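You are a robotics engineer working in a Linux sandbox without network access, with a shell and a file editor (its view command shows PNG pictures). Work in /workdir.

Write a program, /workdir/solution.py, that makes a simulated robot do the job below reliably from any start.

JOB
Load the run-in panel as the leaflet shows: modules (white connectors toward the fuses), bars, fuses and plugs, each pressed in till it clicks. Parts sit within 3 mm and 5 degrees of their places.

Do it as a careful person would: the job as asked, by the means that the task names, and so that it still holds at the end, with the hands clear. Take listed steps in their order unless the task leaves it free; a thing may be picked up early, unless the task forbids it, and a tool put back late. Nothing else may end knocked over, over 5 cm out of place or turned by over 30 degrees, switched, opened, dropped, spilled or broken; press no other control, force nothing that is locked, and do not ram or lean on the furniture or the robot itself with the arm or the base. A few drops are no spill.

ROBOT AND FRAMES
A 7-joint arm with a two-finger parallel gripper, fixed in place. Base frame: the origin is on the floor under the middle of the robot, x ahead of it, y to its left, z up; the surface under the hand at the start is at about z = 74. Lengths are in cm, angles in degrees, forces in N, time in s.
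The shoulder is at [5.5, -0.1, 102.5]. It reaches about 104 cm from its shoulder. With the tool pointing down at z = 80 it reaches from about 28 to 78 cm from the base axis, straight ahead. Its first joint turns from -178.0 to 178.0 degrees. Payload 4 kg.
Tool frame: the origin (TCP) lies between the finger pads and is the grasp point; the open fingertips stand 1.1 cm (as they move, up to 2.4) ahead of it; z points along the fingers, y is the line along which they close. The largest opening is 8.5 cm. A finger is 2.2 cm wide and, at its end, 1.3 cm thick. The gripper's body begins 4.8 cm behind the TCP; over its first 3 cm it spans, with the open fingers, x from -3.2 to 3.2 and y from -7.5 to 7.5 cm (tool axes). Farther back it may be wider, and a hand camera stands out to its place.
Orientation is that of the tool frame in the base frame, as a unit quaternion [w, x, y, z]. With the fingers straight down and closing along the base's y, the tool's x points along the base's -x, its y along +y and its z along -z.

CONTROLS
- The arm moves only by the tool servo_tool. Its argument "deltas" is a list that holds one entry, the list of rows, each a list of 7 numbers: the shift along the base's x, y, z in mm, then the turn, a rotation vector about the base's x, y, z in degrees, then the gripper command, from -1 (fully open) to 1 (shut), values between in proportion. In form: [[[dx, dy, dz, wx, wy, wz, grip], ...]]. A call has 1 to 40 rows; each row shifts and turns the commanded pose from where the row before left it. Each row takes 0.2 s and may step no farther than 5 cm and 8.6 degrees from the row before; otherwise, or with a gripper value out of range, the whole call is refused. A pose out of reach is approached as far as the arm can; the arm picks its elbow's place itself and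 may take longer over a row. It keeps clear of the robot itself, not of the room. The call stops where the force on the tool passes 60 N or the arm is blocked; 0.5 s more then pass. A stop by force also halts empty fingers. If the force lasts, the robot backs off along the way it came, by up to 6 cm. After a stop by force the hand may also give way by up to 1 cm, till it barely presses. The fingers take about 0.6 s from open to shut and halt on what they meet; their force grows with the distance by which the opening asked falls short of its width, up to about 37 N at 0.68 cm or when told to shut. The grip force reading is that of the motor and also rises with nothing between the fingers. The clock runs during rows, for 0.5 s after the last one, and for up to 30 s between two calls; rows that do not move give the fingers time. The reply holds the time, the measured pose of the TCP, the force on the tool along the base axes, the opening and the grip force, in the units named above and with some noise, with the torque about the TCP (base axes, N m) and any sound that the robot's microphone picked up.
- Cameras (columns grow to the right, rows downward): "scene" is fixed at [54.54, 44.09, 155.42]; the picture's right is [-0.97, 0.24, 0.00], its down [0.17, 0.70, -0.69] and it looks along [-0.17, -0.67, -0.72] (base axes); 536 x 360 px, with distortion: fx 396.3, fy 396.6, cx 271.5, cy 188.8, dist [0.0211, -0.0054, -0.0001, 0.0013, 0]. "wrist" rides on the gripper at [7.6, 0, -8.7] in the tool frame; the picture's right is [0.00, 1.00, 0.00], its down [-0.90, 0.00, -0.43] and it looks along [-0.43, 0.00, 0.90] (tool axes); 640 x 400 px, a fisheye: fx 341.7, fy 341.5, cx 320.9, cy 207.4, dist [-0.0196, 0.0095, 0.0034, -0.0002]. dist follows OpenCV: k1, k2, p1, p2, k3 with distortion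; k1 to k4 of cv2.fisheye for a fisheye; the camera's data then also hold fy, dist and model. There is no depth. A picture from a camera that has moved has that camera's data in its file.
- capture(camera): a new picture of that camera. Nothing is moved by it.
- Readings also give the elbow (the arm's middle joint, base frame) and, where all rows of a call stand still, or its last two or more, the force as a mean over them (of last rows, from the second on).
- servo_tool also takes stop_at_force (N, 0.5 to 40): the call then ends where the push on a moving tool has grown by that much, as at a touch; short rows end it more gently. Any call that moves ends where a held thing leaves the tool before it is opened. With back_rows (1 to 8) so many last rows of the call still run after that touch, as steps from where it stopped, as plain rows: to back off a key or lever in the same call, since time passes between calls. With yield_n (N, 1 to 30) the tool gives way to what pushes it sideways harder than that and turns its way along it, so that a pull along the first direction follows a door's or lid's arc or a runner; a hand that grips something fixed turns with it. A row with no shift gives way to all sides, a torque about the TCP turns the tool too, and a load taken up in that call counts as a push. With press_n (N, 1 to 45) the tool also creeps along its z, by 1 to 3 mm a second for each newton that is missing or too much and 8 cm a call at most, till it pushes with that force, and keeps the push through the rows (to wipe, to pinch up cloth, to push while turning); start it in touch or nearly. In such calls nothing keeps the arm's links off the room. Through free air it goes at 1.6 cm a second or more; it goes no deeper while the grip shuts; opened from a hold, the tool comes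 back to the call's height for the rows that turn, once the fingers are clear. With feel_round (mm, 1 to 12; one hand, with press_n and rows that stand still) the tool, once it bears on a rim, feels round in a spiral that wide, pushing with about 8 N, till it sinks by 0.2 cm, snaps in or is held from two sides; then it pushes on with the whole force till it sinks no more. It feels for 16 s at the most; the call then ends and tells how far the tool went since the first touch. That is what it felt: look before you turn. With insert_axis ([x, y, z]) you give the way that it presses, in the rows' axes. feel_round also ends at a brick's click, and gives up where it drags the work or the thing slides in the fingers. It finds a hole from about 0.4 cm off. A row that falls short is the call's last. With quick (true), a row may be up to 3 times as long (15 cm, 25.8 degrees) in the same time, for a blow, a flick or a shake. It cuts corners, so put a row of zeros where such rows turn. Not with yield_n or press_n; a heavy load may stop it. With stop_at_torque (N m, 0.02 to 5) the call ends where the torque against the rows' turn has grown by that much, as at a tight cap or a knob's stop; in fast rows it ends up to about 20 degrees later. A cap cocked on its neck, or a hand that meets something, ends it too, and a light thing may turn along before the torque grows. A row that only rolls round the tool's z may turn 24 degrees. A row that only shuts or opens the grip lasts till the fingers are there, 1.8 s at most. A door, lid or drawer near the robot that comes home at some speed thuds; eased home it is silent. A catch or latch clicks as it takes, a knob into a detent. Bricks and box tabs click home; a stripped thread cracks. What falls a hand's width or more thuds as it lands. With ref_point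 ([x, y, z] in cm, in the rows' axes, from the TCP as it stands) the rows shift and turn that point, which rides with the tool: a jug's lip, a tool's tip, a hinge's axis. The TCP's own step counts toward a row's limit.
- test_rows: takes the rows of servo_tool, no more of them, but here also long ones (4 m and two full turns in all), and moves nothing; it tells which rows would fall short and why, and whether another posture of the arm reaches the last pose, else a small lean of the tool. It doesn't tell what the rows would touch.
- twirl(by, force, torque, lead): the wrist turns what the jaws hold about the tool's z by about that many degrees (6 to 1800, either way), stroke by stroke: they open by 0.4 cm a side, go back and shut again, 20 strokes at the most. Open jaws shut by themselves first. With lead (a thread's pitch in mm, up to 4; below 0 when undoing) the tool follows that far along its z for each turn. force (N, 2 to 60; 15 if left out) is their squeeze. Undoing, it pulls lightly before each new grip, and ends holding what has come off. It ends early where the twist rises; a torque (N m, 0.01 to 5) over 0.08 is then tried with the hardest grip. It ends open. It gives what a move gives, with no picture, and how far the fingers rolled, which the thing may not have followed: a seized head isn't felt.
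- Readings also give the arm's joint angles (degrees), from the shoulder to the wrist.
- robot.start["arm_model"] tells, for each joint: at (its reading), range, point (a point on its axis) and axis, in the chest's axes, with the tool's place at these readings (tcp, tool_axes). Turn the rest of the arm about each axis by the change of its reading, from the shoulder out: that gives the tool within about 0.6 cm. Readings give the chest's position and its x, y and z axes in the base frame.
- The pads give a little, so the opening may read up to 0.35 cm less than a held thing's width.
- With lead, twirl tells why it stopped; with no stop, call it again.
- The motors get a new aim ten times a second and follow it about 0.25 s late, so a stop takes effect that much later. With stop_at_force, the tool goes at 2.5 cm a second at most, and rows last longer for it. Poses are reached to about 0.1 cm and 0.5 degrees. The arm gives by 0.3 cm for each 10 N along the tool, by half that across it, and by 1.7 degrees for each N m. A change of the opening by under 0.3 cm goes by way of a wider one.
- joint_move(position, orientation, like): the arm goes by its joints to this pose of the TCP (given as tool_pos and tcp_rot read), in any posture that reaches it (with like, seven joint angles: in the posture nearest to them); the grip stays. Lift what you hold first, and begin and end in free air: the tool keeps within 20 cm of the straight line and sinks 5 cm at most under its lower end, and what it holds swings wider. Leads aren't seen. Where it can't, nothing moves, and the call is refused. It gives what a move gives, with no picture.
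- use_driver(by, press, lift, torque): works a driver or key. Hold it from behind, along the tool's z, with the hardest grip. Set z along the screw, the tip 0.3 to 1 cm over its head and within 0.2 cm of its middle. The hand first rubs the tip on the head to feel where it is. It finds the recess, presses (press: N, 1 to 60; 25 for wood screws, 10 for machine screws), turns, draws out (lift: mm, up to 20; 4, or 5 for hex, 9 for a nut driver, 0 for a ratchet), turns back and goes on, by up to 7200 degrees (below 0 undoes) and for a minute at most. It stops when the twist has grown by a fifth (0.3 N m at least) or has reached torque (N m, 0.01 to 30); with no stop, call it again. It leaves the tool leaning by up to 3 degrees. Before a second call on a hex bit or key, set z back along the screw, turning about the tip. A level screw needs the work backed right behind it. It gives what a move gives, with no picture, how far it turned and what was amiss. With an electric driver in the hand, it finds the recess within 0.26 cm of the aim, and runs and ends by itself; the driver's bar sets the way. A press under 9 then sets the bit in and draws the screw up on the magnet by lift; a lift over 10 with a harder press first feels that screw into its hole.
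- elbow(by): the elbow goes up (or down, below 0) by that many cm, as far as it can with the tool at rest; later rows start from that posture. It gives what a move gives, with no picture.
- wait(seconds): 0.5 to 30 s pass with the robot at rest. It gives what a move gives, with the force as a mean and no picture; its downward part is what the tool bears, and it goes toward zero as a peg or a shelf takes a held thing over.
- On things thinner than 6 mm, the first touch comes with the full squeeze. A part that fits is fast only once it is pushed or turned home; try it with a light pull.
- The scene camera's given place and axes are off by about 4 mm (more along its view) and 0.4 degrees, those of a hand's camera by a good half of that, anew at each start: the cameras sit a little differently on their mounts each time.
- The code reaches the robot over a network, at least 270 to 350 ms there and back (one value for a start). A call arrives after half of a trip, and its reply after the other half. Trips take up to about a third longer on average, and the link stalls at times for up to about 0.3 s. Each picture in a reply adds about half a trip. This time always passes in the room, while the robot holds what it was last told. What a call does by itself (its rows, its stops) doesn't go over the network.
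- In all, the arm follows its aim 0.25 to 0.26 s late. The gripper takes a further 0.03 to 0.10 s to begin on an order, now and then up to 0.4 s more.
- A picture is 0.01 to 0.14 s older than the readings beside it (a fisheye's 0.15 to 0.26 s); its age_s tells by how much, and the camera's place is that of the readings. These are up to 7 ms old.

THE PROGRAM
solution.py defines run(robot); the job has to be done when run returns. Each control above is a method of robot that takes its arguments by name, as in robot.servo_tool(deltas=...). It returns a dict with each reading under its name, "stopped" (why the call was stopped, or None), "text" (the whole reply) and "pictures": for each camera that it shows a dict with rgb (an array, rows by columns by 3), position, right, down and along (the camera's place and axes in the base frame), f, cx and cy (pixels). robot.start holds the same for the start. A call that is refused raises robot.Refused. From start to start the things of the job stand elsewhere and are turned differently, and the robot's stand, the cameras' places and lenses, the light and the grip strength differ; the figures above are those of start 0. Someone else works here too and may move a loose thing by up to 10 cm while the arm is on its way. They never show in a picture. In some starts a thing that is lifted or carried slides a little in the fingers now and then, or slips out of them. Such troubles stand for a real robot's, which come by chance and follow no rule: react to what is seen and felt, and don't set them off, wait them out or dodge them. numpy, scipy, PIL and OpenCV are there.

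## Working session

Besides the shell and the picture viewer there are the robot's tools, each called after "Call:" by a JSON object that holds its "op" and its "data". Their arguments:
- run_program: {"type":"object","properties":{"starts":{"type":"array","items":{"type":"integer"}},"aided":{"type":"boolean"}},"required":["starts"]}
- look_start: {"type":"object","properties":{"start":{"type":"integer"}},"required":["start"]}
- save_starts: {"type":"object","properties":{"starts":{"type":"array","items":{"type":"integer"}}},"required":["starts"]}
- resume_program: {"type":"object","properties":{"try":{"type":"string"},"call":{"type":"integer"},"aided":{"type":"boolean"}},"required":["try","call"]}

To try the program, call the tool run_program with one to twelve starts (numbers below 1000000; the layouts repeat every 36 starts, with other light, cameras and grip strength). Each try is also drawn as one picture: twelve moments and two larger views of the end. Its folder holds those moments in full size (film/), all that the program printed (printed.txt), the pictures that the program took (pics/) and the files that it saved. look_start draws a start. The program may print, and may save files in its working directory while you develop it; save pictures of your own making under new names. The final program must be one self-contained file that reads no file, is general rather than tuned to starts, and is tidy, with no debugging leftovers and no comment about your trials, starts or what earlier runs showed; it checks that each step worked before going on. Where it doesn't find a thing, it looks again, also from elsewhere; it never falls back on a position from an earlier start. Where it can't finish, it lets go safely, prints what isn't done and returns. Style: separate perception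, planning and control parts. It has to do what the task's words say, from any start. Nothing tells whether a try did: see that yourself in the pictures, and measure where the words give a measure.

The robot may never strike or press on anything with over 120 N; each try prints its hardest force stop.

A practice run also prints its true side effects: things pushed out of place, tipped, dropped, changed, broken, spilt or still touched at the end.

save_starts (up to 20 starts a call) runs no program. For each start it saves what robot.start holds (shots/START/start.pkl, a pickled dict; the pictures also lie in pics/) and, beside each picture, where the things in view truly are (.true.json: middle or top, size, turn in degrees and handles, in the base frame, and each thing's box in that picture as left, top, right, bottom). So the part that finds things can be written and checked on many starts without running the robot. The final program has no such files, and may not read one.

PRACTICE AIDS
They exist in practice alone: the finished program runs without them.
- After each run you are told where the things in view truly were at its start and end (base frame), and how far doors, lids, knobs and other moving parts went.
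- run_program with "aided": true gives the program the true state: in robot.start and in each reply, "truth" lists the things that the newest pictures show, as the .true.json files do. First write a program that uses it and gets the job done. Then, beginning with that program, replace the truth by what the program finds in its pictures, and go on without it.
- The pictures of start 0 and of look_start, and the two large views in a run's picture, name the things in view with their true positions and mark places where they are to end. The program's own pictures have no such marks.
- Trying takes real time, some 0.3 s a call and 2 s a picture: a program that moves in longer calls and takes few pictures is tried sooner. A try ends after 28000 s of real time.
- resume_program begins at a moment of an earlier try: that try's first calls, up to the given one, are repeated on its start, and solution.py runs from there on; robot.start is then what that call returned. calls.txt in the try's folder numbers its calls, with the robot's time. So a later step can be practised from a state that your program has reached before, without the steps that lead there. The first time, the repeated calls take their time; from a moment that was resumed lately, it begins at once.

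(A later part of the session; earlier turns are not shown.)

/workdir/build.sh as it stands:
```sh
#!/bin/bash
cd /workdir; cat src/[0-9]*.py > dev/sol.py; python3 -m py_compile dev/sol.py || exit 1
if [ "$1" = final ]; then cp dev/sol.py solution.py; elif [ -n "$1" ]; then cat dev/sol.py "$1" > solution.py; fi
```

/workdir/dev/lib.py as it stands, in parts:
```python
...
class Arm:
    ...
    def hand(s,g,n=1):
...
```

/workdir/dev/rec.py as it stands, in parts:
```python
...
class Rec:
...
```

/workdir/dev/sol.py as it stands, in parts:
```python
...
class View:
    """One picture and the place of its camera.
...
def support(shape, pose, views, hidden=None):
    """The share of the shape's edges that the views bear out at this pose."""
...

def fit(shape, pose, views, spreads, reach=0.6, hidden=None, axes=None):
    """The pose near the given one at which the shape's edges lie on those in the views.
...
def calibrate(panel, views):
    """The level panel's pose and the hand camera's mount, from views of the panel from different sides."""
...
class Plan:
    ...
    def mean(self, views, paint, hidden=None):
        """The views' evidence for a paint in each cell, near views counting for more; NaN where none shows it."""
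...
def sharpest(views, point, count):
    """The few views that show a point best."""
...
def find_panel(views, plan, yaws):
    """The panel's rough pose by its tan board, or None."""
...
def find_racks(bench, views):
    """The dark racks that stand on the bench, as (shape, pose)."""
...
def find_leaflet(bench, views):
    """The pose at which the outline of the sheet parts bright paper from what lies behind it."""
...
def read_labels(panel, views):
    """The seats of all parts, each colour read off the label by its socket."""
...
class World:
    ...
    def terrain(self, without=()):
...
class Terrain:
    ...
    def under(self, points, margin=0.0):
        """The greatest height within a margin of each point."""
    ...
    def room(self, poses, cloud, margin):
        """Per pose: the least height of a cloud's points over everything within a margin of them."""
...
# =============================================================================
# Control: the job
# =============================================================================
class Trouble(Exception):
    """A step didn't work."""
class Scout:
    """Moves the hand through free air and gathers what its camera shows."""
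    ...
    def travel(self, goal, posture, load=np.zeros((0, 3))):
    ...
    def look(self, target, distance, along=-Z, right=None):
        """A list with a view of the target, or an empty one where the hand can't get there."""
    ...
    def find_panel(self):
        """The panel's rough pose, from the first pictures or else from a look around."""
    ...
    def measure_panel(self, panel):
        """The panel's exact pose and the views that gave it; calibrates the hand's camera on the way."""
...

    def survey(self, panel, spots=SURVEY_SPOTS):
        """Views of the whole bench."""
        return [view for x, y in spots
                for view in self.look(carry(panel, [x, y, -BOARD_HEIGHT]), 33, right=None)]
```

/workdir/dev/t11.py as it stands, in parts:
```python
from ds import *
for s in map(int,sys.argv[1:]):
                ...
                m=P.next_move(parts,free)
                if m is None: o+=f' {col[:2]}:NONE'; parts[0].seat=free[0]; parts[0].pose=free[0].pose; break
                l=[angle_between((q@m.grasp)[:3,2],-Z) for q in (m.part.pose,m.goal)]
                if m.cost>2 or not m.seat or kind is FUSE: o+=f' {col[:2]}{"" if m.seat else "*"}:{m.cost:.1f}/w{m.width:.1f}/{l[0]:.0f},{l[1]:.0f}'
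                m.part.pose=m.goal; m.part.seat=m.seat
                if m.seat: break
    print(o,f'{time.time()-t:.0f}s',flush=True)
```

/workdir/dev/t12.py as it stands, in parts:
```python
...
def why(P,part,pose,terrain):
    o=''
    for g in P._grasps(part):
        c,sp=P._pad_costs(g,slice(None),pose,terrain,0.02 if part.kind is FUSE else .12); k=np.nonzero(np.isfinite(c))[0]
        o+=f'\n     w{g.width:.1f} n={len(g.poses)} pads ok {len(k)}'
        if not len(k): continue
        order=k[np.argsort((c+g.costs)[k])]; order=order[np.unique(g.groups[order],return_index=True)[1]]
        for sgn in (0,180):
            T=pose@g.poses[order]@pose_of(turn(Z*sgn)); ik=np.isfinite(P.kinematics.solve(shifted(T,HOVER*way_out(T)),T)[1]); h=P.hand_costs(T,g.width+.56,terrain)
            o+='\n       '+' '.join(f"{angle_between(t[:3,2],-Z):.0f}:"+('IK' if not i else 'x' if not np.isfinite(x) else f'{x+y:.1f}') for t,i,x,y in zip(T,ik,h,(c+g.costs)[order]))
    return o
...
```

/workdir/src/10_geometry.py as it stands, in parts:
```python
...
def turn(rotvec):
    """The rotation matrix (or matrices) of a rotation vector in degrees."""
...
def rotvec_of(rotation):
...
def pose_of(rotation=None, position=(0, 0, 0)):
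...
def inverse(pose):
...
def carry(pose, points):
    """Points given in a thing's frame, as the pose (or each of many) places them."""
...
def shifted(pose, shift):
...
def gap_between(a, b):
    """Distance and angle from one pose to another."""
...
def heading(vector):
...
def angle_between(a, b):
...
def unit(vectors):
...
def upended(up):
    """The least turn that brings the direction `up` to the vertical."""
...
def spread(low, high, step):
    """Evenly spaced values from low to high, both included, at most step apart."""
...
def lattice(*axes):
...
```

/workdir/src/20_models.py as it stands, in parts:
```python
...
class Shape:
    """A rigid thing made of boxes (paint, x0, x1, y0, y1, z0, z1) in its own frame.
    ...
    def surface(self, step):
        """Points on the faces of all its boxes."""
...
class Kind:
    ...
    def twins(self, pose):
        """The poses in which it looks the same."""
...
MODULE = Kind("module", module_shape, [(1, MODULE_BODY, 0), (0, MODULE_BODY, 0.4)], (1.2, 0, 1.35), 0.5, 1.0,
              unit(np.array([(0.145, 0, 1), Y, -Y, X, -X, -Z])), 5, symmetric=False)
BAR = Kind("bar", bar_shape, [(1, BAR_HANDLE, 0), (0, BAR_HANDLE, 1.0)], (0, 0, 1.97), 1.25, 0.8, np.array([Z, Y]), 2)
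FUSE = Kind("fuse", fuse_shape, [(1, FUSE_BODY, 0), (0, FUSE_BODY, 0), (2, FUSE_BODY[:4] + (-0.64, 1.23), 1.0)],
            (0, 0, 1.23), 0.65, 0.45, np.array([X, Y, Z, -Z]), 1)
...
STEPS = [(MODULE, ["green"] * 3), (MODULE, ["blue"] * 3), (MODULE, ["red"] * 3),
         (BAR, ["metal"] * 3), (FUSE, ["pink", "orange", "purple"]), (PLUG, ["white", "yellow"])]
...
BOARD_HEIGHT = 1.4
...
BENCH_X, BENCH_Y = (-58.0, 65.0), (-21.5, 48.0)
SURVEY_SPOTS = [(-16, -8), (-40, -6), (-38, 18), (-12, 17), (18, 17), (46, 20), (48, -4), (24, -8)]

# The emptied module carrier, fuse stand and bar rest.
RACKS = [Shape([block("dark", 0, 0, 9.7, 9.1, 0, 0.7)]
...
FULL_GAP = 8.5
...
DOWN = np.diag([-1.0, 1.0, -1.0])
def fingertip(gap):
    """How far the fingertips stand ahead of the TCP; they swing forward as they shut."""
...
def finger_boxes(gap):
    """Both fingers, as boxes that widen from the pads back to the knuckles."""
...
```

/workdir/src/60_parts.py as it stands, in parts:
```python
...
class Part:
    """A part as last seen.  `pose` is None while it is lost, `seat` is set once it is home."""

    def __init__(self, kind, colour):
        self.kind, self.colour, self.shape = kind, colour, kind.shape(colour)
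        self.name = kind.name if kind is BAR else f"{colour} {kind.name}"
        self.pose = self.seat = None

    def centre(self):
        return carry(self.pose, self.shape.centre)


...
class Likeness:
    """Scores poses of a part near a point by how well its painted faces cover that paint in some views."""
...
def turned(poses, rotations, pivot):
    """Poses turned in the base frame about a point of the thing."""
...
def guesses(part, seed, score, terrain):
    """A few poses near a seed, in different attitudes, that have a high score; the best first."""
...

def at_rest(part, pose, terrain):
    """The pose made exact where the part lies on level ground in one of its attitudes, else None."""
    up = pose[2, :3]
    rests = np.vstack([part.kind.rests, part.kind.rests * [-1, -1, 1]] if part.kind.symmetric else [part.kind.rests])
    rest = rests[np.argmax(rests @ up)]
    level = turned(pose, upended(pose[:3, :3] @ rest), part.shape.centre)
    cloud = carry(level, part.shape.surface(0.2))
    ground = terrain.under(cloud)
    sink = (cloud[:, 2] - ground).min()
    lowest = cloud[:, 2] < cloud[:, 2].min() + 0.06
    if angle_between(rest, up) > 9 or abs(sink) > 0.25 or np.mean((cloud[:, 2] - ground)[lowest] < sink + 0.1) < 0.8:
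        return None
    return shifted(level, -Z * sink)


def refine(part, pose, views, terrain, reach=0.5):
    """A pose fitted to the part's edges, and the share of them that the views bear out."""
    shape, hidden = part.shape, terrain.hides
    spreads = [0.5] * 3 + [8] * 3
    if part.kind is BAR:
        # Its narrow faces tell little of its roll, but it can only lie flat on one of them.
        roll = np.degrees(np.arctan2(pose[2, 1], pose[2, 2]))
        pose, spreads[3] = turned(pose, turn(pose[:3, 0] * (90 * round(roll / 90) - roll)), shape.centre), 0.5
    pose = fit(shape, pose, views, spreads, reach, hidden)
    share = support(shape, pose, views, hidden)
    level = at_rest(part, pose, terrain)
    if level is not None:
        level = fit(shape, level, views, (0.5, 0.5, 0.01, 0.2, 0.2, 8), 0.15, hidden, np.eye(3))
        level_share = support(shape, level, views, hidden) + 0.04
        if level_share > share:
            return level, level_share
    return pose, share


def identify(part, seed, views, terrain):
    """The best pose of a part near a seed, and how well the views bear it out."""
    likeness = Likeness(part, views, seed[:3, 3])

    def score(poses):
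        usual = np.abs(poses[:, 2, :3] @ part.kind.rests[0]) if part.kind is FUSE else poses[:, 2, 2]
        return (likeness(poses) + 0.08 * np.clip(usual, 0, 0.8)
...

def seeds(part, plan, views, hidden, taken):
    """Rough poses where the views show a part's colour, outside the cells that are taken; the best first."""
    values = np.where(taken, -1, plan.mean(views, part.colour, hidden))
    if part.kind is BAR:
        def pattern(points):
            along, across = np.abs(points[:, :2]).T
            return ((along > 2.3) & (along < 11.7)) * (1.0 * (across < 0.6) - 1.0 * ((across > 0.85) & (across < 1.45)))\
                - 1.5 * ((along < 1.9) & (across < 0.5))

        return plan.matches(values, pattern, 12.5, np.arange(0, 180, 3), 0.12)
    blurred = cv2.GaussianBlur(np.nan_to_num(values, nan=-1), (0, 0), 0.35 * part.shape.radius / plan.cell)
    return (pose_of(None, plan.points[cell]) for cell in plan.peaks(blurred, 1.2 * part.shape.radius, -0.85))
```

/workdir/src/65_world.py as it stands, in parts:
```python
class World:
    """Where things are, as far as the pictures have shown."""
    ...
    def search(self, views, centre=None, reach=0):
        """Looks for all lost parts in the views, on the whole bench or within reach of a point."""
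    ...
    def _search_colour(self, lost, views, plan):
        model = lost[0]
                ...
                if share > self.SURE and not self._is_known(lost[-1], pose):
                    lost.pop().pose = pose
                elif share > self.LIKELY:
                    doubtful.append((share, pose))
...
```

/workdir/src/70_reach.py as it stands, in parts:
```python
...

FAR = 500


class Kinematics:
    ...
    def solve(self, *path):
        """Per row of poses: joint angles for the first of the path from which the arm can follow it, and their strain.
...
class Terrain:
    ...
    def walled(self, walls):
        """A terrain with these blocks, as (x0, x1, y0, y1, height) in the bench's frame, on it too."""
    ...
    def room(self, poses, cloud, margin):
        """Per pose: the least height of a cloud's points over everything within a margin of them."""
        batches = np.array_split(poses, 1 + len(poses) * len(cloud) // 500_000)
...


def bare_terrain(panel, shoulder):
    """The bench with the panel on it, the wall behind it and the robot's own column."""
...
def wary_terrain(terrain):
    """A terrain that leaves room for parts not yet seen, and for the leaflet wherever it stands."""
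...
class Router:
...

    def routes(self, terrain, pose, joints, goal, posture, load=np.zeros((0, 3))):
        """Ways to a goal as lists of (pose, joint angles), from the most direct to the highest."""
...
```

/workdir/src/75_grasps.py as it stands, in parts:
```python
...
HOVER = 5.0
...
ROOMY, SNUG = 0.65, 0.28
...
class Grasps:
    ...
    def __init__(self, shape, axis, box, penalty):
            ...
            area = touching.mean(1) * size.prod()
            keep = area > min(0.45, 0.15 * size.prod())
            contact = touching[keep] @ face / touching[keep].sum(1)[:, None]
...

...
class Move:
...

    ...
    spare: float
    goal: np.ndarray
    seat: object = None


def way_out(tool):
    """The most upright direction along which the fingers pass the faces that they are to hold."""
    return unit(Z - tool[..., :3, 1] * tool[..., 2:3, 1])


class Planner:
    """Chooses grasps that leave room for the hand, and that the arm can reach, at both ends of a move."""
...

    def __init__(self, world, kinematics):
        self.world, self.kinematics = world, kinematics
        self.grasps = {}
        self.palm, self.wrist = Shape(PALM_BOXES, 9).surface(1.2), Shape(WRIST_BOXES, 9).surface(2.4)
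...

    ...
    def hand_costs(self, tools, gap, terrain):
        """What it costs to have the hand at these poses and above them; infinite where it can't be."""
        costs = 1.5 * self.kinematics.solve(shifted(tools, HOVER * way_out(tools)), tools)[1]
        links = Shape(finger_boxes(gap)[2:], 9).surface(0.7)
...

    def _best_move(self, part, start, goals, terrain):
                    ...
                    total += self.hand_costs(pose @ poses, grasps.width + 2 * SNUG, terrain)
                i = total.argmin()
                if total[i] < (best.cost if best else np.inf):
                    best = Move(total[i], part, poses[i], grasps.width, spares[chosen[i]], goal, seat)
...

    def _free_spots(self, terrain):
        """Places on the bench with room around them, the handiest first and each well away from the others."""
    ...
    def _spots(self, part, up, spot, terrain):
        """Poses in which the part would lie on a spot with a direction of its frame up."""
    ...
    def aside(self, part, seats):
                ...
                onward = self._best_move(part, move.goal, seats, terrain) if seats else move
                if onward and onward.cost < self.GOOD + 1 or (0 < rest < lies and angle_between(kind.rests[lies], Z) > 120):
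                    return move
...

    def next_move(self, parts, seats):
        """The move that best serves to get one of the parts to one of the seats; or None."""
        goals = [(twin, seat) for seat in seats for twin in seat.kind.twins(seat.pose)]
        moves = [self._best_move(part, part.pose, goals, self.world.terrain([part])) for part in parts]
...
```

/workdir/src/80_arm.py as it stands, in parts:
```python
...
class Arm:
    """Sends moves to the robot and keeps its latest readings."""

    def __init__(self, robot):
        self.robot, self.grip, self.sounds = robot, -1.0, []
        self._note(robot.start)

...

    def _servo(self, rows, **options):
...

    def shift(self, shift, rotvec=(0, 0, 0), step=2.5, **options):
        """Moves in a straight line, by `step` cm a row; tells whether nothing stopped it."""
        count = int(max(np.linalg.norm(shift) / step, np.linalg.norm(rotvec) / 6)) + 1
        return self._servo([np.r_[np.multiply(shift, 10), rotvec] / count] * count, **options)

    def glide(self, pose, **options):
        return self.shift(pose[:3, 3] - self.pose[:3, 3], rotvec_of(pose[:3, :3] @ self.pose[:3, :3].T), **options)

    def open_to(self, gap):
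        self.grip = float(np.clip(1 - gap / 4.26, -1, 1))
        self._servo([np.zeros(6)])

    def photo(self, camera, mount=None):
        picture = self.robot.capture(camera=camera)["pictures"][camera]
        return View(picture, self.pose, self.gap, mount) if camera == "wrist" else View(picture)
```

View /workdir/v/a.png

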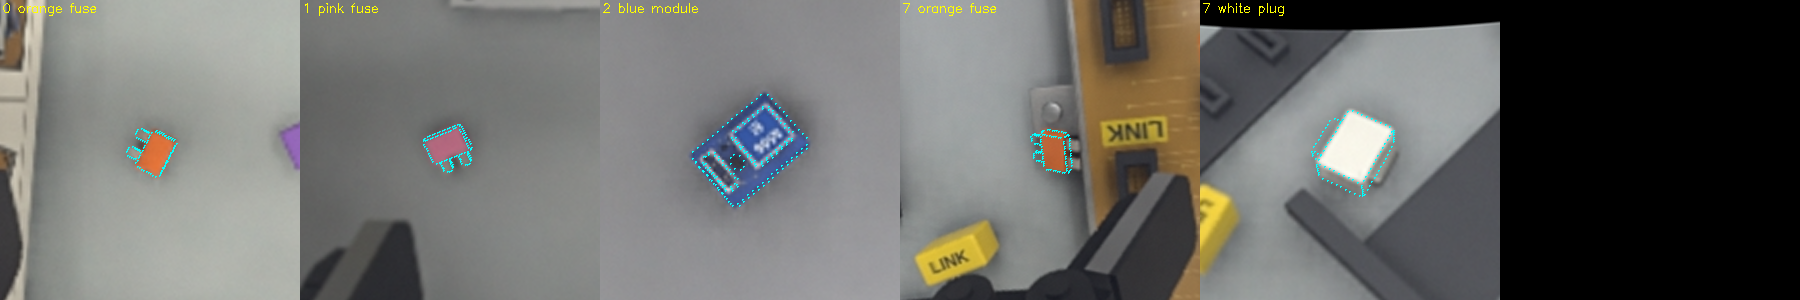

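```bash
cd /workdir; python3 - <<'E'
p='/workdir/src/60_parts.py'; s=open(p).read()
a=s.index('def at_rest'); b=s.index('def seeds')
s=s[:a]+'''def at_rest(part, pose, terrain):
    """The nearest pose in which the part lies on level ground in one of its attitudes, or None."""
    rests = np.vstack([part.kind.rests @ twin[:3, :3] for twin in part.kind.twins(np.eye(4))])
    rest = rests[np.argmax(rests @ pose[2, :3])]
    level = turned(pose, upended(pose[:3, :3] @ rest), part.shape.centre)
    cloud = carry(level, part.shape.surface(0.2))
    heights = cloud[:, 2] - terrain.under(cloud)
    lowest = cloud[:, 2] < cloud[:, 2].min() + 0.06
    if abs(heights.min()) > 0.6 or np.mean(heights[lowest] < heights.min() + 0.1) < 0.8:
        return None
    return shifted(level, -Z * heights.min())


def refine(part, pose, views, terrain, reach=0.5):
    """A pose fitted to the part's edges, and the share of them that the views bear out."""
    shape, hidden = part.shape, terrain.hides
    spreads = [0.5] * 3 + [8] * 3
    if part.kind is BAR:
        # Its narrow faces tell little of its roll, but it can only lie flat on one of them.
        roll = np.degrees(np.arctan2(pose[2, 1], pose[2, 2]))
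        pose, spreads[3] = turned(pose, turn(pose[:3, 0] * (90 * round(roll / 90) - roll)), shape.centre), 0.5
    pose = fit(shape, pose, views, spreads, reach, hidden)
    share = support(shape, pose, views, hidden)
    level = at_rest(part, pose, terrain)
    if level is not None:
        level = fit(shape, level, views, (0.5, 0.5, 0.01, 0.2, 0.2, 8), np.clip(2 * gap_between(level, pose)[0], 0.15, 0.5),
                    hidden, np.eye(3))
        level_share = support(shape, level, views, hidden)
        # A part can't be tilted where it has nothing to lean on.
        flat = np.ptp(terrain.under(carry(pose, shape.surface(0.5)), 0.3)) < 0.1
        if level_share + (0.12 if flat else 0.03) > share:
            return level, max(share, level_share)
    return pose, share


def identify(part, seed, views, terrain):
    """The best pose of a part near a seed, and how well the views bear it out."""
    likeness = Likeness(part, views, seed[:3, 3])

    def score(poses):
        usual = np.abs(poses[:, 2, 0]) if part.kind is FUSE else poses[:, 2, 2]
        return (likeness(poses) + 0.08 * np.clip(usual, 0, 0.8)
                - 0.1 * np.minimum(np.abs(terrain.room(poses, part.shape.outline, 0)), 2))

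    def merit(fitted):
        return fitted[1] + 0.3 * score(fitted[0][None])[0]

    poses, scores = guesses(part, seed, score, terrain)
    fits = [refine(part, pose, views, terrain) for pose in poses[scores > max(0.12, 0.7 * scores[0])][:4]]
    if not fits:
        return None, 0
    # The body alone looks the same from either end and either way up.
    best, middle = max(fits, key=merit)[0], part.shape.boxes[0].mean(0)
    for axis in {MODULE: (X, Y, Z), BAR: ()}.get(part.kind, (X, Y)):
        flipped = turned(best, turn(180 * best[:3, :3] @ axis), middle)
        if part.kind is not MODULE or flipped[2, 2] > best[2, 2] - 0.5:
            fits.append(refine(part, flipped, views, terrain, 0.25))
    return max(fits, key=merit)


'''+s[b:]
open(p,'w').write(s)
p='/workdir/src/75_grasps.py'; s=open(p).read()
s=s.replace("min(0.45, 0.15 * size.prod())","min(0.25, 0.15 * size.prod())").replace("onward.cost < self.GOOD + 1 or","onward.cost < self.GOOD - 0.3 or")
open(p,'w').write(s)
p='/workdir/dev/t11.py'; s=open(p).read()
s=s.replace("from ds import *","from t12 import *")
s=s.replace("if m is None: o+=f' {col[:2]}:NONE';","""if m is None:
                    o+=f' {col[:2]}:NONE'; p=parts[0]
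                    if os.environ.get('WHY'): o+=f'\\n  at {carry(inverse(W.panel),p.centre()).round(1)} up {p.pose[2,:3].round(2)}'+why(P,p,p.pose,W.terrain([p]))+f'\\n  seat {carry(inverse(W.panel),free[0].pose[:3,3]).round(1)}'+why(P,p,free[0].pose,W.terrain([p]))+'\\n'
                if m is None:""")
open(p,'w').write(s)
E
./build.sh; export OMP_NUM_THREADS=1; (python3 dev/t7.py v/a.png 0 1 2 3 4 5 6 7 8 9 10 11 12 > /tmp/a.txt 2>&1 & python3 dev/t7.py v/b.png 13 14 15 16 17 18 19 20 21 22 23 24 25 > /tmp/b.txt 2>&1; wait); cat /tmp/a.txt /tmp/b.txt | sed 's/| rej.*//' | grep -v '^[0-9]* [0-9]*s *$' ; WHY=1 python3 dev/t11.py 5
```

```text
   green module d=[-0.    0.16  0.  ] yaw -2 tilt +0 (true 8) share 0.38
   green module d=[-0.    0.06  0.2 ] yaw -0 tilt -1 (true 8) share 0.39 
   bar d=[-0.03 -0.01 -0.02] yaw -69 tilt +0 (true 90) share 0.59 
   green module d=[-0.91 -0.32  0.53] yaw -93 tilt +12 (true 24) share 0.39 
   white plug d=[ 0.02 -0.02 -0.02] yaw -12 tilt +0 (true 90) share 0.44 
   green module d=[-0.05  0.04  0.09] yaw 2 tilt +6 (true 6) share 0.41 
   green module d=[0.12 0.02 0.14] yaw 0 tilt +4 (true 8) share 0.39 
   green module d=[0.14 0.11 0.02] yaw -1 tilt +0 (true 8) share 0.42
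   orange fuse d=[ 0.01  0.04 -0.04] yaw 3 tilt +8 (true 90) share 0.63 
module [0.38 0.47 0.57 0.71]
bar [0.59 0.62 0.69 0.77]
fuse [0.49 0.61 0.66 0.77]
plug [0.44 0.64 0.68 0.76]
   bar d=[-0.08 -0.52  0.01] yaw -0 tilt -1 (true 2) share 0.53 
   bar d=[ 0.24  0.28 -0.2 ] yaw 1 tilt +1 (true 0) share 0.52 
   green module d=[0.14 0.09 0.01] yaw -0 tilt +0 (true 8) share 0.41
   green module d=[-0.03  0.04  0.01] yaw 0 tilt +0 (true 8) share 0.42
   orange fuse d=[ 0.01  0.03 -0.04] yaw 5 tilt -14 (true 90) share 0.67 
   bar d=[-0.04 -0.06 -0.08] yaw -0 tilt -6 (true 10) share 0.66 
   bar d=[ 0.01 -0.1  -0.31] yaw 0 tilt -9 (true 12) share 0.56 
   green module d=[0.03 0.01 0.  ] yaw -0 tilt +6 (true 19) share 0.50
   bar d=[-0.11 -0.04  0.02] yaw -73 tilt +0 (true 90) share 0.59 
module [0.41 0.5  0.59 0.71]
bar [0.5  0.56 0.68 0.76]
fuse [0.56 0.59 0.68 0.75]
plug [0.47 0.53 0.7  0.77]
5: gr:3.9/w3.2/27,23 pi*:2.6/w1.9/30,30 pi:4.0/w1.9/45,45 or*:3.6/w1.9/0,0 or:3.1/w1.9/52,38 pu*:0.6/w1.9/0,0 pu:3.1/w1.9/52,38 19s
```

```bash
cd /workdir; python3 - <<'E'
p='/workdir/src/80_arm.py'; s=open(p).read()
a=s.index('    def shift(')
s=s[:a]+'''    def shift(self, shift, rotvec=(0, 0, 0), step=2.5, **options):
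        """Moves in a straight line, by `step` cm a row; tells whether nothing stopped it."""
        count = int(max(np.linalg.norm(shift) / step, np.linalg.norm(rotvec) / 5)) + 1
        return self._servo([np.r_[np.multiply(shift, 10), rotvec] / count] * count, **options)

    def glide(self, pose, **options):
        return self.shift(pose[:3, 3] - self.pose[:3, 3], rotvec_of(pose[:3, :3] @ self.pose[:3, :3].T), **options)

    def settle(self, pose):
        """Glides to a pose in what should be free air and takes out what is left of the error."""
        for _ in range(3):
            distance, angle = gap_between(pose, self.pose)
            if distance < 0.04 and angle < 0.2:
                break
            if not self.glide(pose, step=0.5, stop_at_force=8):
                return False
        return True

    def ease_off(self):
        """Rises until the tool hardly presses any more."""
        for _ in range(4):
            if self.force[2] < 1.5:
                break
            self._servo([np.r_[Z * (self.force[2] - 0.7) / self.STIFFNESS, 0, 0, 0]] + [np.zeros(6)] * 2)

    def feel_round(self, force, width):
        """Presses down and feels round for a hole, within so many mm."""
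        self._servo([np.zeros(6)] * 3, press_n=force, feel_round=width, insert_axis=[0, 0, -1])

    def open_to(self, gap):
        grip = float(np.clip(1 - gap / 4.26, -1, 1))
        if grip != self.grip:
            self.grip = grip
            self._servo([np.zeros(6)])

    def photo(self, camera, mount=None):
        picture = self.robot.capture(camera=camera)["pictures"][camera]
        return View(picture, self.pose, self.gap, mount) if camera == "wrist" else View(picture)


'''
s=s.replace('''latest readings."""

''','''latest readings."""

    STIFFNESS = 2.6  # N per mm

''')
open(p,'w').write(s)

p='/workdir/src/60_parts.py'; s=open(p).read()
s=s.replace('''    """A part as last seen.  `pose` is None while it is lost, `seat` is set once it is home."""''','''    """A part as last seen in its `views`.  `pose` is None while it is lost, `seat` is set once it is home."""''')
s=s.replace("        self.pose = self.seat = None\n","        self.pose, self.seat, self.views = None, None, []\n")
s=s.replace('''def seeds(''','''def in_hand(part, pose, view):
    """The pose of a held part that may have slid between the pads, and how well the view bears it out."""
    shape, axes = part.shape, view.tool[:3, :3]
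    slides = lattice(spread(-1.2, 1.2, 0.2), spread(-0.4, 1.2, 0.2), spread(-36, 36, 6))
    pads = carry(inverse(pose) @ view.tool, Z * (fingertip(view.gap) - 0.4))
    poses = shifted(turned(pose, turn(slides[:, 2:] * axes[:, 1]), pads), slides[:, :2] @ axes[:, ::2].T)
    likeliest = poses[np.argmax(Likeness(part, [view], carry(pose, shape.centre))(poses))]
    fits = [fit(shape, start, [view], (0.2, 0.05, 0.05, 0.1, 3, 0.1), 0.3, axes=axes) for start in (pose, likeliest)]
    shares = [support(shape, fitted, [view]) for fitted in fits]
    best = int(shares[1] > shares[0] + 0.05)
    return fits[best], shares[best]


def seeds(''')
open(p,'w').write(s)

p='/workdir/src/65_world.py'; s=open(p).read()
s=s.replace('''                    lost.pop().pose = pose
                elif''','''                    self._found(lost.pop(), pose, views)
                elif''').replace('''                lost.pop().pose = pose
''','''                self._found(lost.pop(), pose, views)

    @staticmethod
    def _found(part, pose, views):
        part.pose = pose
        part.views = sharpest(views, part.centre(), 2)

    def confirm(self, part, view):
        """Makes a part's pose exact with a new, close view; tells whether it still lies as the older views show it."""
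        terrain, views = self.terrain([part]), [view] + part.views
        seed = pose_of(part.pose[:3, :3] if part.kind is not BAR else turn(Z * heading(part.pose[:3, 0])), part.centre())
        fits = [refine(part, part.pose, views, terrain), identify(part, seed, views, terrain)]
        pose = fits[int(fits[1][1] > fits[0][1] + 0.02)][0]
        fresh = fit(part.shape, pose, [view], (0.5, 0.5, 0.003, 0.05, 0.05, 8), 0.25, terrain.hides, np.eye(3))
        distance, angle = gap_between(pose, fresh)
        if support(part.shape, fresh, [view], terrain.hides) < self.LIKELY or distance > 0.2 or angle > 4:
            return False
        self._found(part, fresh, views)
        return True
''')
open(p,'w').write(s)

p='/workdir/src/75_grasps.py'; s=open(p).read()
s=s.replace('''    goal: np.ndarray
    seat: object = None
''','''    goal: np.ndarray
    seat: Seat
''')
s=s.replace('''def way_out(tool):
    """The most upright direction along which the fingers pass the faces that they are to hold."""
    return unit(Z - tool[..., :3, 1] * tool[..., 2:3, 1])
''','''def above(tool, height=HOVER):
    """The tool drawn back the most upright way along which the fingers pass the faces that they are to hold."""
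    return shifted(tool, height * unit(Z - tool[..., :3, 1] * tool[..., 2:3, 1]))
''').replace("shifted(tools, HOVER * way_out(tools))","above(tools)")
s=s.replace('''    def __init__(self, world, kinematics):
        self.world, self.kinematics = world, kinematics
        self.grasps = {}''','''    def __init__(self, world, kinematics):
        self.world, self.kinematics = world, kinematics
        self.grasps, self.hand = {}, None''')
s=s.replace('''                i = total.argmin()
''','''                if self.hand is not None and start is part.pose:
                    total += 0.08 * (3 - np.einsum("nij,ij->n", (start @ poses)[:, :3, :3], self.hand[:3, :3]))
                i = total.argmin()
''')
s=s.replace('''    def next_move(self, parts, seats):
        """The move that best serves to get one of the parts to one of the seats; or None."""
''','''    def has_room(self, move, goal):
        """Whether the hand can bring the part to a goal as it now holds it."""
        tool, terrain = (goal @ move.grasp)[None], self.world.terrain([move.part])
        pads = Shape(finger_boxes(move.width + 0.04)[:2], 9).surface(0.3)
        return terrain.room(tool, pads, 0)[0] > -0.05 and np.isfinite(self.hand_costs(tool, move.width, terrain)[0])

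    def put_away(self, move):
        """A pose on a free spot in which the hand can set down the part that it holds; or None."""
        terrain, kind = self.world.terrain([move.part]), move.part.kind
        for up, spot in itertools.product(kind.rests[:kind.stable], self._free_spots(terrain)):
            poses = np.array(self._spots(move.part, up, spot, terrain)).reshape(-1, 4, 4)
            tools = shifted(poses @ move.grasp, Z * 0.5)
            costs = self.hand_costs(tools, move.width, terrain) + angle_between(tools[:, :3, 2], -Z) / 30 if len(poses) else []
            if np.isfinite(costs).any():
                return poses[np.argmin(costs)]
        return None

    def next_move(self, parts, seats, hand=None):
        """The move that best serves to get one of the parts to one of the seats, with the hand at a pose; or None."""
        self.hand = hand
''')
open(p,'w').write(s)
p='/workdir/dev/t12.py'; s=open(p).read()
s=s.replace("shifted(T,HOVER*way_out(T))","above(T)"); open(p,'w').write(s)
E
git init -q . 2>/dev/null; mv src/90_job.py src/85_scout.py
python3 - <<'E'
p='/workdir/src/85_scout.py'; s=open(p).read()
s=s.replace("Control: the job","Control: looking around")
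s=s.replace('''    def survey(self, panel, spots=SURVEY_SPOTS):
        """Views of the whole bench."""
        return [view for x, y in spots
                for view in self.look(carry(panel, [x, y, -BOARD_HEIGHT]), 33, right=None)]
''','''    def survey(self, panel, spots):
        """Views of these spots of the bench."""
        return [view for x, y in spots for view in self.look(carry(panel, [x, y, -BOARD_HEIGHT]), 33)]

    def look_twice(self, target, distance):
        """Views of the target from two sides."""
        outward = unit((target - self.kinematics.shoulder) * [1, 1, 0])
        return [view for side in (-1, 1)
                for view in self.look(target, distance, unit(0.4 * side * np.cross(Z, outward) + 0.15 * outward - Z))]


''')
open(p,'w').write(s)
E
cat > src/90_job.py <<'E'
# =============================================================================
# Control: handling one part
# =============================================================================

class Handler:
    """Takes a part, brings it to its goal and lets go of it, checking each step."""

    def __init__(self, scout, world, planner):
        self.scout, self.arm, self.world, self.planner = scout, scout.arm, world, planner

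    def hover(self, tool, load=NO_LOAD):
        """Brings the hand to a place above this pose."""
        self.scout.terrain = self.world.terrain()
        joints, strain = self.scout.kinematics.solve(above(tool)[None], tool[None])
        if not (np.isfinite(strain[0]) and self.scout.travel(above(tool), joints[0], load)):
            self.planner.failed.append(tool)
            raise Trouble("the hand couldn't get there")

    def take(self, move):
        """Goes down from above the part, grips it and lifts it."""
        arm, part = self.arm, move.part
        tool = part.pose @ move.grasp
        arm.open_to(move.width + 2 * move.spare)
        if arm.settle(above(tool, 1.5 + min(part.shape.radius, 1.5))):
            arm.glide(above(tool, 0.5), step=0.5, stop_at_force=5)
        if not arm.stopped:
            # A thin part needs all of its height, so the pads feel for the ground beside it.
            arm.glide(above(tool, -0.12 if part.kind is FUSE else 0), step=0.08, stop_at_force=2.5)
        if gap_between(tool, arm.pose)[0] > 0.3:
            self.planner.failed.append(tool)
            raise Trouble("the fingers met something on their way down")
        arm.ease_off()
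        arm.open_to(0)
        if not self.holds(move):
            self.planner.failed.append(tool)
            raise Trouble("the fingers didn't close on it as they should")
        # The pads have drawn it to their middle and squared it up.
        slip = (arm.pose[:3, 3] - tool[:3, 3]) @ tool[:3, :3] * [1, 0, 1]
        move.grasp = move.grasp @ pose_of(None, slip)
        part.pose, part.views = None, []
        self.held = move
        arm.glide(above(arm.pose), step=1.0)
        self.check_hold(move)

    def holds(self, move):
        return -0.5 < self.arm.gap - move.width < 0.2

    def check_hold(self, move):
        if not self.holds(move):
            raise Trouble("it slipped out of the fingers")

    def bring(self, move):
        """Carries the part to just above its goal, and finds out how the fingers hold it by then."""
        part = move.part
        self.hover(move.goal @ move.grasp, carry(inverse(move.grasp), part.shape.outline))
        self.check_hold(move)
        self.line_up(move)

    def line_up(self, move):
        part, arm = move.part, self.arm
        clearance = part.kind.entry if move.seat else 0
        free = arm.settle(shifted(move.goal @ move.grasp, Z * (clearance + 1.2)))
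        self.check_hold(move)
        pose, share = in_hand(part, arm.pose @ inverse(move.grasp), self.scout.photo())
        if share < 0.25 or not free:
            raise Trouble("it isn't held as it should be")
        move.grasp = inverse(pose) @ arm.pose
        if move.seat and not self.planner.has_room(move, move.goal):
            raise Trouble("it has slid too far in the fingers")
        arm.settle(shifted(move.goal @ move.grasp, Z * (clearance + 0.4)))

    def latched(self):
        """Whether the last thing heard from a latch is that it took."""
        return [sound for sound in self.arm.sounds if sound != "thud"][-1:] in (["snap"], ["click"])

    def insert(self, move):
        """Presses the part that the fingers hold into its seat."""
        arm = self.arm

        def height():
            return (arm.pose @ inverse(move.grasp))[2, 3] - move.goal[2, 3]

        arm.sounds.clear()
        for attempt in range(3):
            if attempt:
                arm.shift(Z * (move.part.kind.entry + 1.0 - height()))
                self.line_up(move)
            arm.shift(-Z * (height() + 0.35), step=0.1, stop_at_force=6)
            if not self.latched() and height() < 0.6 * move.part.kind.entry:
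                arm.shift(-Z * 1.0, step=0.1, stop_at_force=18)
            if not self.latched() and height() > 0.2 and attempt:
                arm.feel_round(15, 4)
            self.check_hold(move)
            if self.latched() or height() < 0.2:
                return
        raise Trouble("it doesn't go in")

    def set_down(self, move):
        self.arm.glide(shifted(move.goal @ move.grasp, -Z * 0.3), step=0.1, stop_at_force=2.5)

    def let_go(self, move):
        """Opens the fingers a little and draws them clear."""
        arm = self.arm
        arm.ease_off()
        move.part.pose, self.held = arm.pose @ inverse(move.grasp), None
        arm.open_to(move.width + 2 * (SNUG if move.seat else ROOMY))
        arm.shift(Z * 1.5, step=0.4)
        arm.shift(Z * (HOVER - 1.5))
        arm.open_to(FULL_GAP)

    def press(self, part, seat):
        """Presses on a part in its seat with the shut fingertips; tells whether it clicked home."""
        arm, terrain = self.arm, self.world.terrain([part])
        axes = seat.pose[:3, :3] @ turn(Z * np.arange(0, 360, 45)[:, None]) @ DOWN
        tools = pose_of(axes, carry(seat.pose, part.kind.press) + Z * fingertip(0))
        costs = self.planner.hand_costs(tools, 0, terrain) + np.abs(np.sin(np.radians(np.arange(0, 360, 45))))
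        costs[terrain.room(tools, Shape(finger_boxes(0)[:2], 9).surface(0.3), 0.1) < 0] += 9
        tool = tools[np.argmin(costs)]
        self.hover(tool)
        arm.open_to(0)
        arm.settle(above(tool, part.kind.entry + 0.5))
        arm.glide(above(tool, -1.0), step=0.12, stop_at_force=20)
        arm.glide(above(tool))
        arm.open_to(FULL_GAP)
        return self.latched()


# =============================================================================
# Control: the job
# =============================================================================

class Job:
    """Surveys the bench and works through the leaflet's steps."""

    ATTEMPTS = 14

    def __init__(self, robot):
        self.scout = Scout(robot)
        self.arm, self.world, self.seats = self.scout.arm, None, []

    def survey(self):
        scout = self.scout
        panel = scout.find_panel()
        scout.terrain = wary_terrain(bare_terrain(panel, scout.kinematics.shoulder))
        panel, views = scout.measure_panel(panel)
        views += scout.survey(panel, SURVEY_SPOTS)
        panel, scout.mount = calibrate(panel, views)
        bench = shifted(panel, -Z * BOARD_HEIGHT)
        self.world = World(panel, find_racks(bench, views), find_leaflet(bench, views + scout.first[1:]),
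                           scout.kinematics.shoulder)
        self.seats = read_labels(panel, views[:4])
        self.world.search(views)
        self.planner = Planner(self.world, scout.kinematics)
        self.handler = Handler(scout, self.world, self.planner)

    def find(self, part, near=None):
        """Looks for a lost part: round where it last was, then all over the bench."""
        scout, world = self.scout, self.world
        part.pose, part.seat, part.views = None, None, []
        scout.terrain = world.terrain().walled([(-FAR, FAR, -FAR, FAR, 4.5)])
        if near is not None:
            near = np.r_[near[:2], world.bench[2, 3] + 1]
            world.search(scout.look_twice(near, 25), near, 16)
        for spots in (SURVEY_SPOTS, OTHER_SPOTS):
            if part.pose is None:
                world.search(scout.survey(world.panel, spots))

    def approach(self, parts, seats):
        """Brings the hand over one of the parts and checks from there how it lies; gives the move, or None to try anew."""
        move = self.planner.next_move(parts, seats, self.arm.pose)
        if move is None:
            raise Trouble("there is no way to take it")
        part = move.part
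        self.handler.hover(part.pose @ move.grasp)
        if not self.world.confirm(part, self.scout.photo()):
            self.find(part, part.centre())
            return None
        move = self.planner.next_move([part], seats, self.arm.pose)
        distance, angle = gap_between(above(part.pose @ move.grasp), self.arm.pose) if move else (FAR, 0)
        return move if distance < 3 and angle < 20 else None

    def carry_out(self, move):
        handler, part = self.handler, move.part
        handler.take(move)
        handler.bring(move)
        if move.seat:
            handler.insert(move)
        else:
            handler.set_down(move)
        handler.let_go(move)
        if move.seat:
            part.pose = move.goal
            if not (handler.latched() or handler.press(part, move.seat)):
                raise Trouble("it didn't click")
            if not self.world.sits(part, move.goal, [self.scout.photo()]):
                raise Trouble("it doesn't sit in its place")
            part.seat = move.seat

    def recover(self, move):
        """After a step that failed: frees the hand, draws it clear and looks for the part again."""
        arm, handler = self.arm, self.handler
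        if handler.held and handler.holds(move):
            arm.shift(Z * 3)
            move.goal, move.seat = self.planner.put_away(move), None
            if move.goal is not None:
                handler.hover(move.goal @ move.grasp, carry(inverse(move.grasp), move.part.shape.outline))
                arm.shift(-Z * (HOVER + 2), step=0.3, stop_at_force=3)
            handler.let_go(move)
        else:
            arm.open_to(max(arm.gap + 0.6, min(move.width + 2 * move.spare, 6)))
            arm.glide(above(arm.pose, 4), step=1.0)
            arm.open_to(FULL_GAP)
        handler.held = None
        self.find(move.part, carry(arm.pose, Z * 2))

    def load(self, kind, colour):
        """Gets one more part of this kind and colour into its seat."""
        why = "it wasn't found"
        for _ in range(self.ATTEMPTS):
            loose = [part for part in self.world.parts if (part.kind, part.colour) == (kind, colour) and not part.seat]
            if all(part.pose is None for part in loose):
                self.find(loose[0])
            parts, move = [part for part in loose if part.pose is not None], None
            if not parts:
                break
            try:
                move = self.approach(parts, self.empty_seats(kind, colour))
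                if move:
                    self.carry_out(move)
                    if move.part.seat:
                        return
            except Trouble as trouble:
                why = str(trouble)
                print(f"{loose[0].name}: {why}; trying again")
                if move:
                    self.recover(move)
                else:
                    self.find(parts[0], parts[0].centre())
        raise Trouble(f"{loose[0].name}: {why}")

    def empty_seats(self, kind, colour):
        filled = [part.seat for part in self.world.parts]
        return [seat for seat in self.seats if (seat.kind, seat.colour) == (kind, colour) and seat not in filled]

    def withdraw(self):
        self.arm.shift(Z * 8)


def run(robot):
    job = Job(robot)
    try:
        job.survey()
        for kind, colours in STEPS:
            for colour in colours:
                job.load(kind, colour)
    except Trouble as trouble:
        print(f"Stopped: {trouble}")
    job.withdraw()
    missing = [part.name for part in job.world.parts if not part.seat] if job.world else ["everything"]
    print("Not done: " + ", ".join(missing) if missing else "The panel is loaded.")
E
python3 - <<'E'
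p='/workdir/src/65_world.py'; s=open(p).read()
s=s.rstrip('\n')+'''

    def sits(self, part, seat, views):
        """Whether the views show the part at this pose."""
        hidden = self.terrain([part]).hides
        pose = fit(part.shape, seat, views, (0.3, 0.3, 0.05, 1, 1, 4), 0.3, hidden)
        distance, angle = gap_between(pose, seat)
        return support(part.shape, pose, views, hidden) > 0.3 and distance < 0.25 and angle < 5


'''
open(p,'w').write(s)
p='/workdir/src/20_models.py'; s=open(p).read()
s=s.replace("(24, -8)]\n","(24, -8)]\nOTHER_SPOTS = [(0, -12), (-28, -12), (-50, 4), (-48, 28), (-24, 12), (4, 8), (32, 30), (56, 30), (56, 6), (38, -12)]\n")
open(p,'w').write(s)
p='/workdir/src/70_reach.py'; s=open(p).read()
s=s.replace("FAR = 500\n","FAR = 500\nNO_LOAD = np.zeros((0, 3))\n").replace("load=np.zeros((0, 3))","load")
open(p,'w').write(s)
p='/workdir/src/85_scout.py'; s=open(p).read()
s=s.replace("load=np.zeros((0, 3))","load=NO_LOAD")
open(p,'w').write(s)
p='/workdir/src/90_job.py'; s=open(p).read()
s=s.replace("scout, scout.arm, world, planner\n","scout, scout.arm, world, planner\n        self.held = None\n")
open(p,'w').write(s)
E
cat > dev/x_log.py <<'E'


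# ---- development logging ----
import sys, time, pickle, traceback; sys.path.insert(0,'/workdir/dev')
from rec import Rec
import hooks
_run = run
def run(robot):
    robot = Rec(robot); hooks.install(globals(), robot)
    try: _run(robot)
    except Exception:
        robot.say(traceback.format_exc()); raise
    finally: hooks.finish(robot)
E
cat > dev/hooks.py <<'E'
"""Wraps the program's functions so that a run logs what it saw and decided (dev only)."""
import numpy as np, time, pickle, builtins, resource
def install(G,R):
    np.set_printoptions(suppress=True,precision=2,linewidth=200)
    ev=open('ev.pkl','ab'); S={}
    def rel(a,b):
        d=G['inverse'](a)@b; return f"{d[:3,3].round(2)} {G['rotvec_of'](d[:3,:3]).round(1)}"
    def loc(p):
        W=S.get('W'); return (G['carry'](G['inverse'](W.panel),p)).round(1) if W else p
    def dump(tag,part,pose,view,**k): pickle.dump(dict(tag=tag,n=getattr(view,'n',None),kind=part.kind.name,colour=part.colour,pose=pose,mount=G['inverse'](view.given)@view.pose,**k),ev); ev.flush()
    def wrap(owner,name,after=None,before=None):
        f=owner[name] if isinstance(owner,dict) else getattr(owner,name)
        def g(*a,**k):
            b=before(*a,**k) if before else None; t=time.process_time(); r=f(*a,**k)
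            if after: after(r,b,time.process_time()-t,*a,**k)
            return r
        owner.__setitem__(name,g) if isinstance(owner,dict) else setattr(owner,name,g)
    def tag(r,b,t,*a,**k): r.n=R.n
    wrap(G['Arm'],'photo',tag)
    def searched(r,b,t,W,views,*a):
        S['W']=W; R.say(f'  SEARCH {t:.0f}s',[(p.name,loc(p.centre()).tolist()) if p.pose is not None else 'LOST '+p.name for p in b] if len(b)<8 else ['LOST '+p.name for p in b if p.pose is None])
        for p in b:
            if p.pose is not None and len(b)<8: dump('found',p,p.pose,p.views[0])
    wrap(G['World'],'search',searched,lambda W,*a:[p for p in W.parts if p.pose is None])
    def confirmed(r,b,t,W,p,v):
        sh=G['support'](p.shape,p.pose,[v]); R.say(f'  CONFIRM {p.name} {r} {rel(b,p.pose)} share {sh:.2f} up {p.pose[2,:3].round(2)} {t:.1f}s'); dump('confirm' if r else 'NOconfirm',p,p.pose,v)
    wrap(G['World'],'confirm',confirmed,lambda W,p,v:p.pose)
    def planned(m,b,t,P,parts,seats,hand=None):
        pickle.dump(dict(tag='world',n=R.n,panel=P.world.panel,leaflet=P.world.leaflet,racks=[(G['RACKS'].index(a),q) for a,q in P.world.racks],poses=[p.pose for p in P.world.parts],colour=parts[0].colour,seats=[s.pose for s in seats],hand=hand),ev); ev.flush()
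        if m is None: return R.say(f'  PLAN none {parts[0].name} {t:.1f}s')
        lean=[round(float(G['angle_between']((q@m.grasp)[:3,2],-G['Z']))) for q in (m.part.pose,m.goal)]
        R.say(f'  PLAN {m.part.name} at {loc(m.part.centre())} -> {"seat" if m.seat else "ASIDE"} {loc(m.goal[:3,3])} cost {m.cost:.1f} w {m.width:.1f} spare {m.spare} lean {lean} {t:.1f}s')
    wrap(G['Planner'],'next_move',planned)
    def held(r,b,t,p,pose,v):
        ax=v.tool[:3,:3]; c=p.shape.centre
        R.say(f"  INHAND {p.name} share {r[1]:.2f} d {((G['carry'](r[0],c)-G['carry'](pose,c))@ax).round(2)} rot {(G['rotvec_of'](r[0][:3,:3]@pose[:3,:3].T)@ax).round(1)}"); dump('inhand',p,r[0],v,prior=pose)
    wrap(G,'in_hand',held)
    def sits(r,b,t,W,p,seat,views):
        q=G['fit'](p.shape,seat,views,(.3,.3,.05,1,1,4),.3); R.say(f"  SITS {p.name} {r} {rel(seat,q)} share {G['support'](p.shape,q,views):.2f}"); dump('sits' if r else 'NOsits',p,seat,views[0])
    wrap(G['World'],'sits',sits)
    def inserted(r,b,t,H,m): R.say(f"  INSERTED {m.part.name} {rel(m.goal,H.arm.pose@G['inverse'](m.grasp))} {H.arm.sounds}")
    wrap(G['Handler'],'insert',inserted)
    def say(*a): R.say('  PRINT',*a); builtins.print(*a)
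    G['print']=say
def finish(R): R.say(f'END cpu {time.process_time():.0f}s mem {resource.getrusage(0).ru_maxrss/1e3:.0f}MB real {time.time()-R.t0:.0f}s')
E
printf 'runs\nshots\nv\n__pycache__\nstart0\n*.pkl\n' > .gitignore; ./build.sh dev/x_log.py; export OMP_NUM_THREADS=1; python3 dev/replay.py runs/007_start0 2>&1 | tail; tail -5 /tmp/rp/log.txt
```

```text
  File "/workdir/solution.py", line 1767, in approach
    self.handler.hover(part.pose @ move.grasp)
    ~~~~~~~~~~~~~~~~~~^^^^^^^^^^^^^^^^^^^^^^^^
  File "/workdir/solution.py", line 1608, in hover
    if not (np.isfinite(strain[0]) and self.scout.travel(above(tool), joints[0], load)):
                                       ~~~~~~~~~~~~~~~~~^^^^^^^^^^^^^^^^^^^^^^^^^^^^^^
  File "/workdir/solution.py", line 1542, in travel
    if all(self.arm.jump(*stop) for stop in route):
       ~~~^^^^^^^^^^^^^^^^^^^^^^^^^^^^^^^^^^^^^^^^
RuntimeError: generator raised StopIteration
    if all(self.arm.jump(*stop) for stop in route):
       ~~~^^^^^^^^^^^^^^^^^^^^^^^^^^^^^^^^^^^^^^^^
RuntimeError: generator raised StopIteration

END cpu 34s mem 235MB real 33s
```

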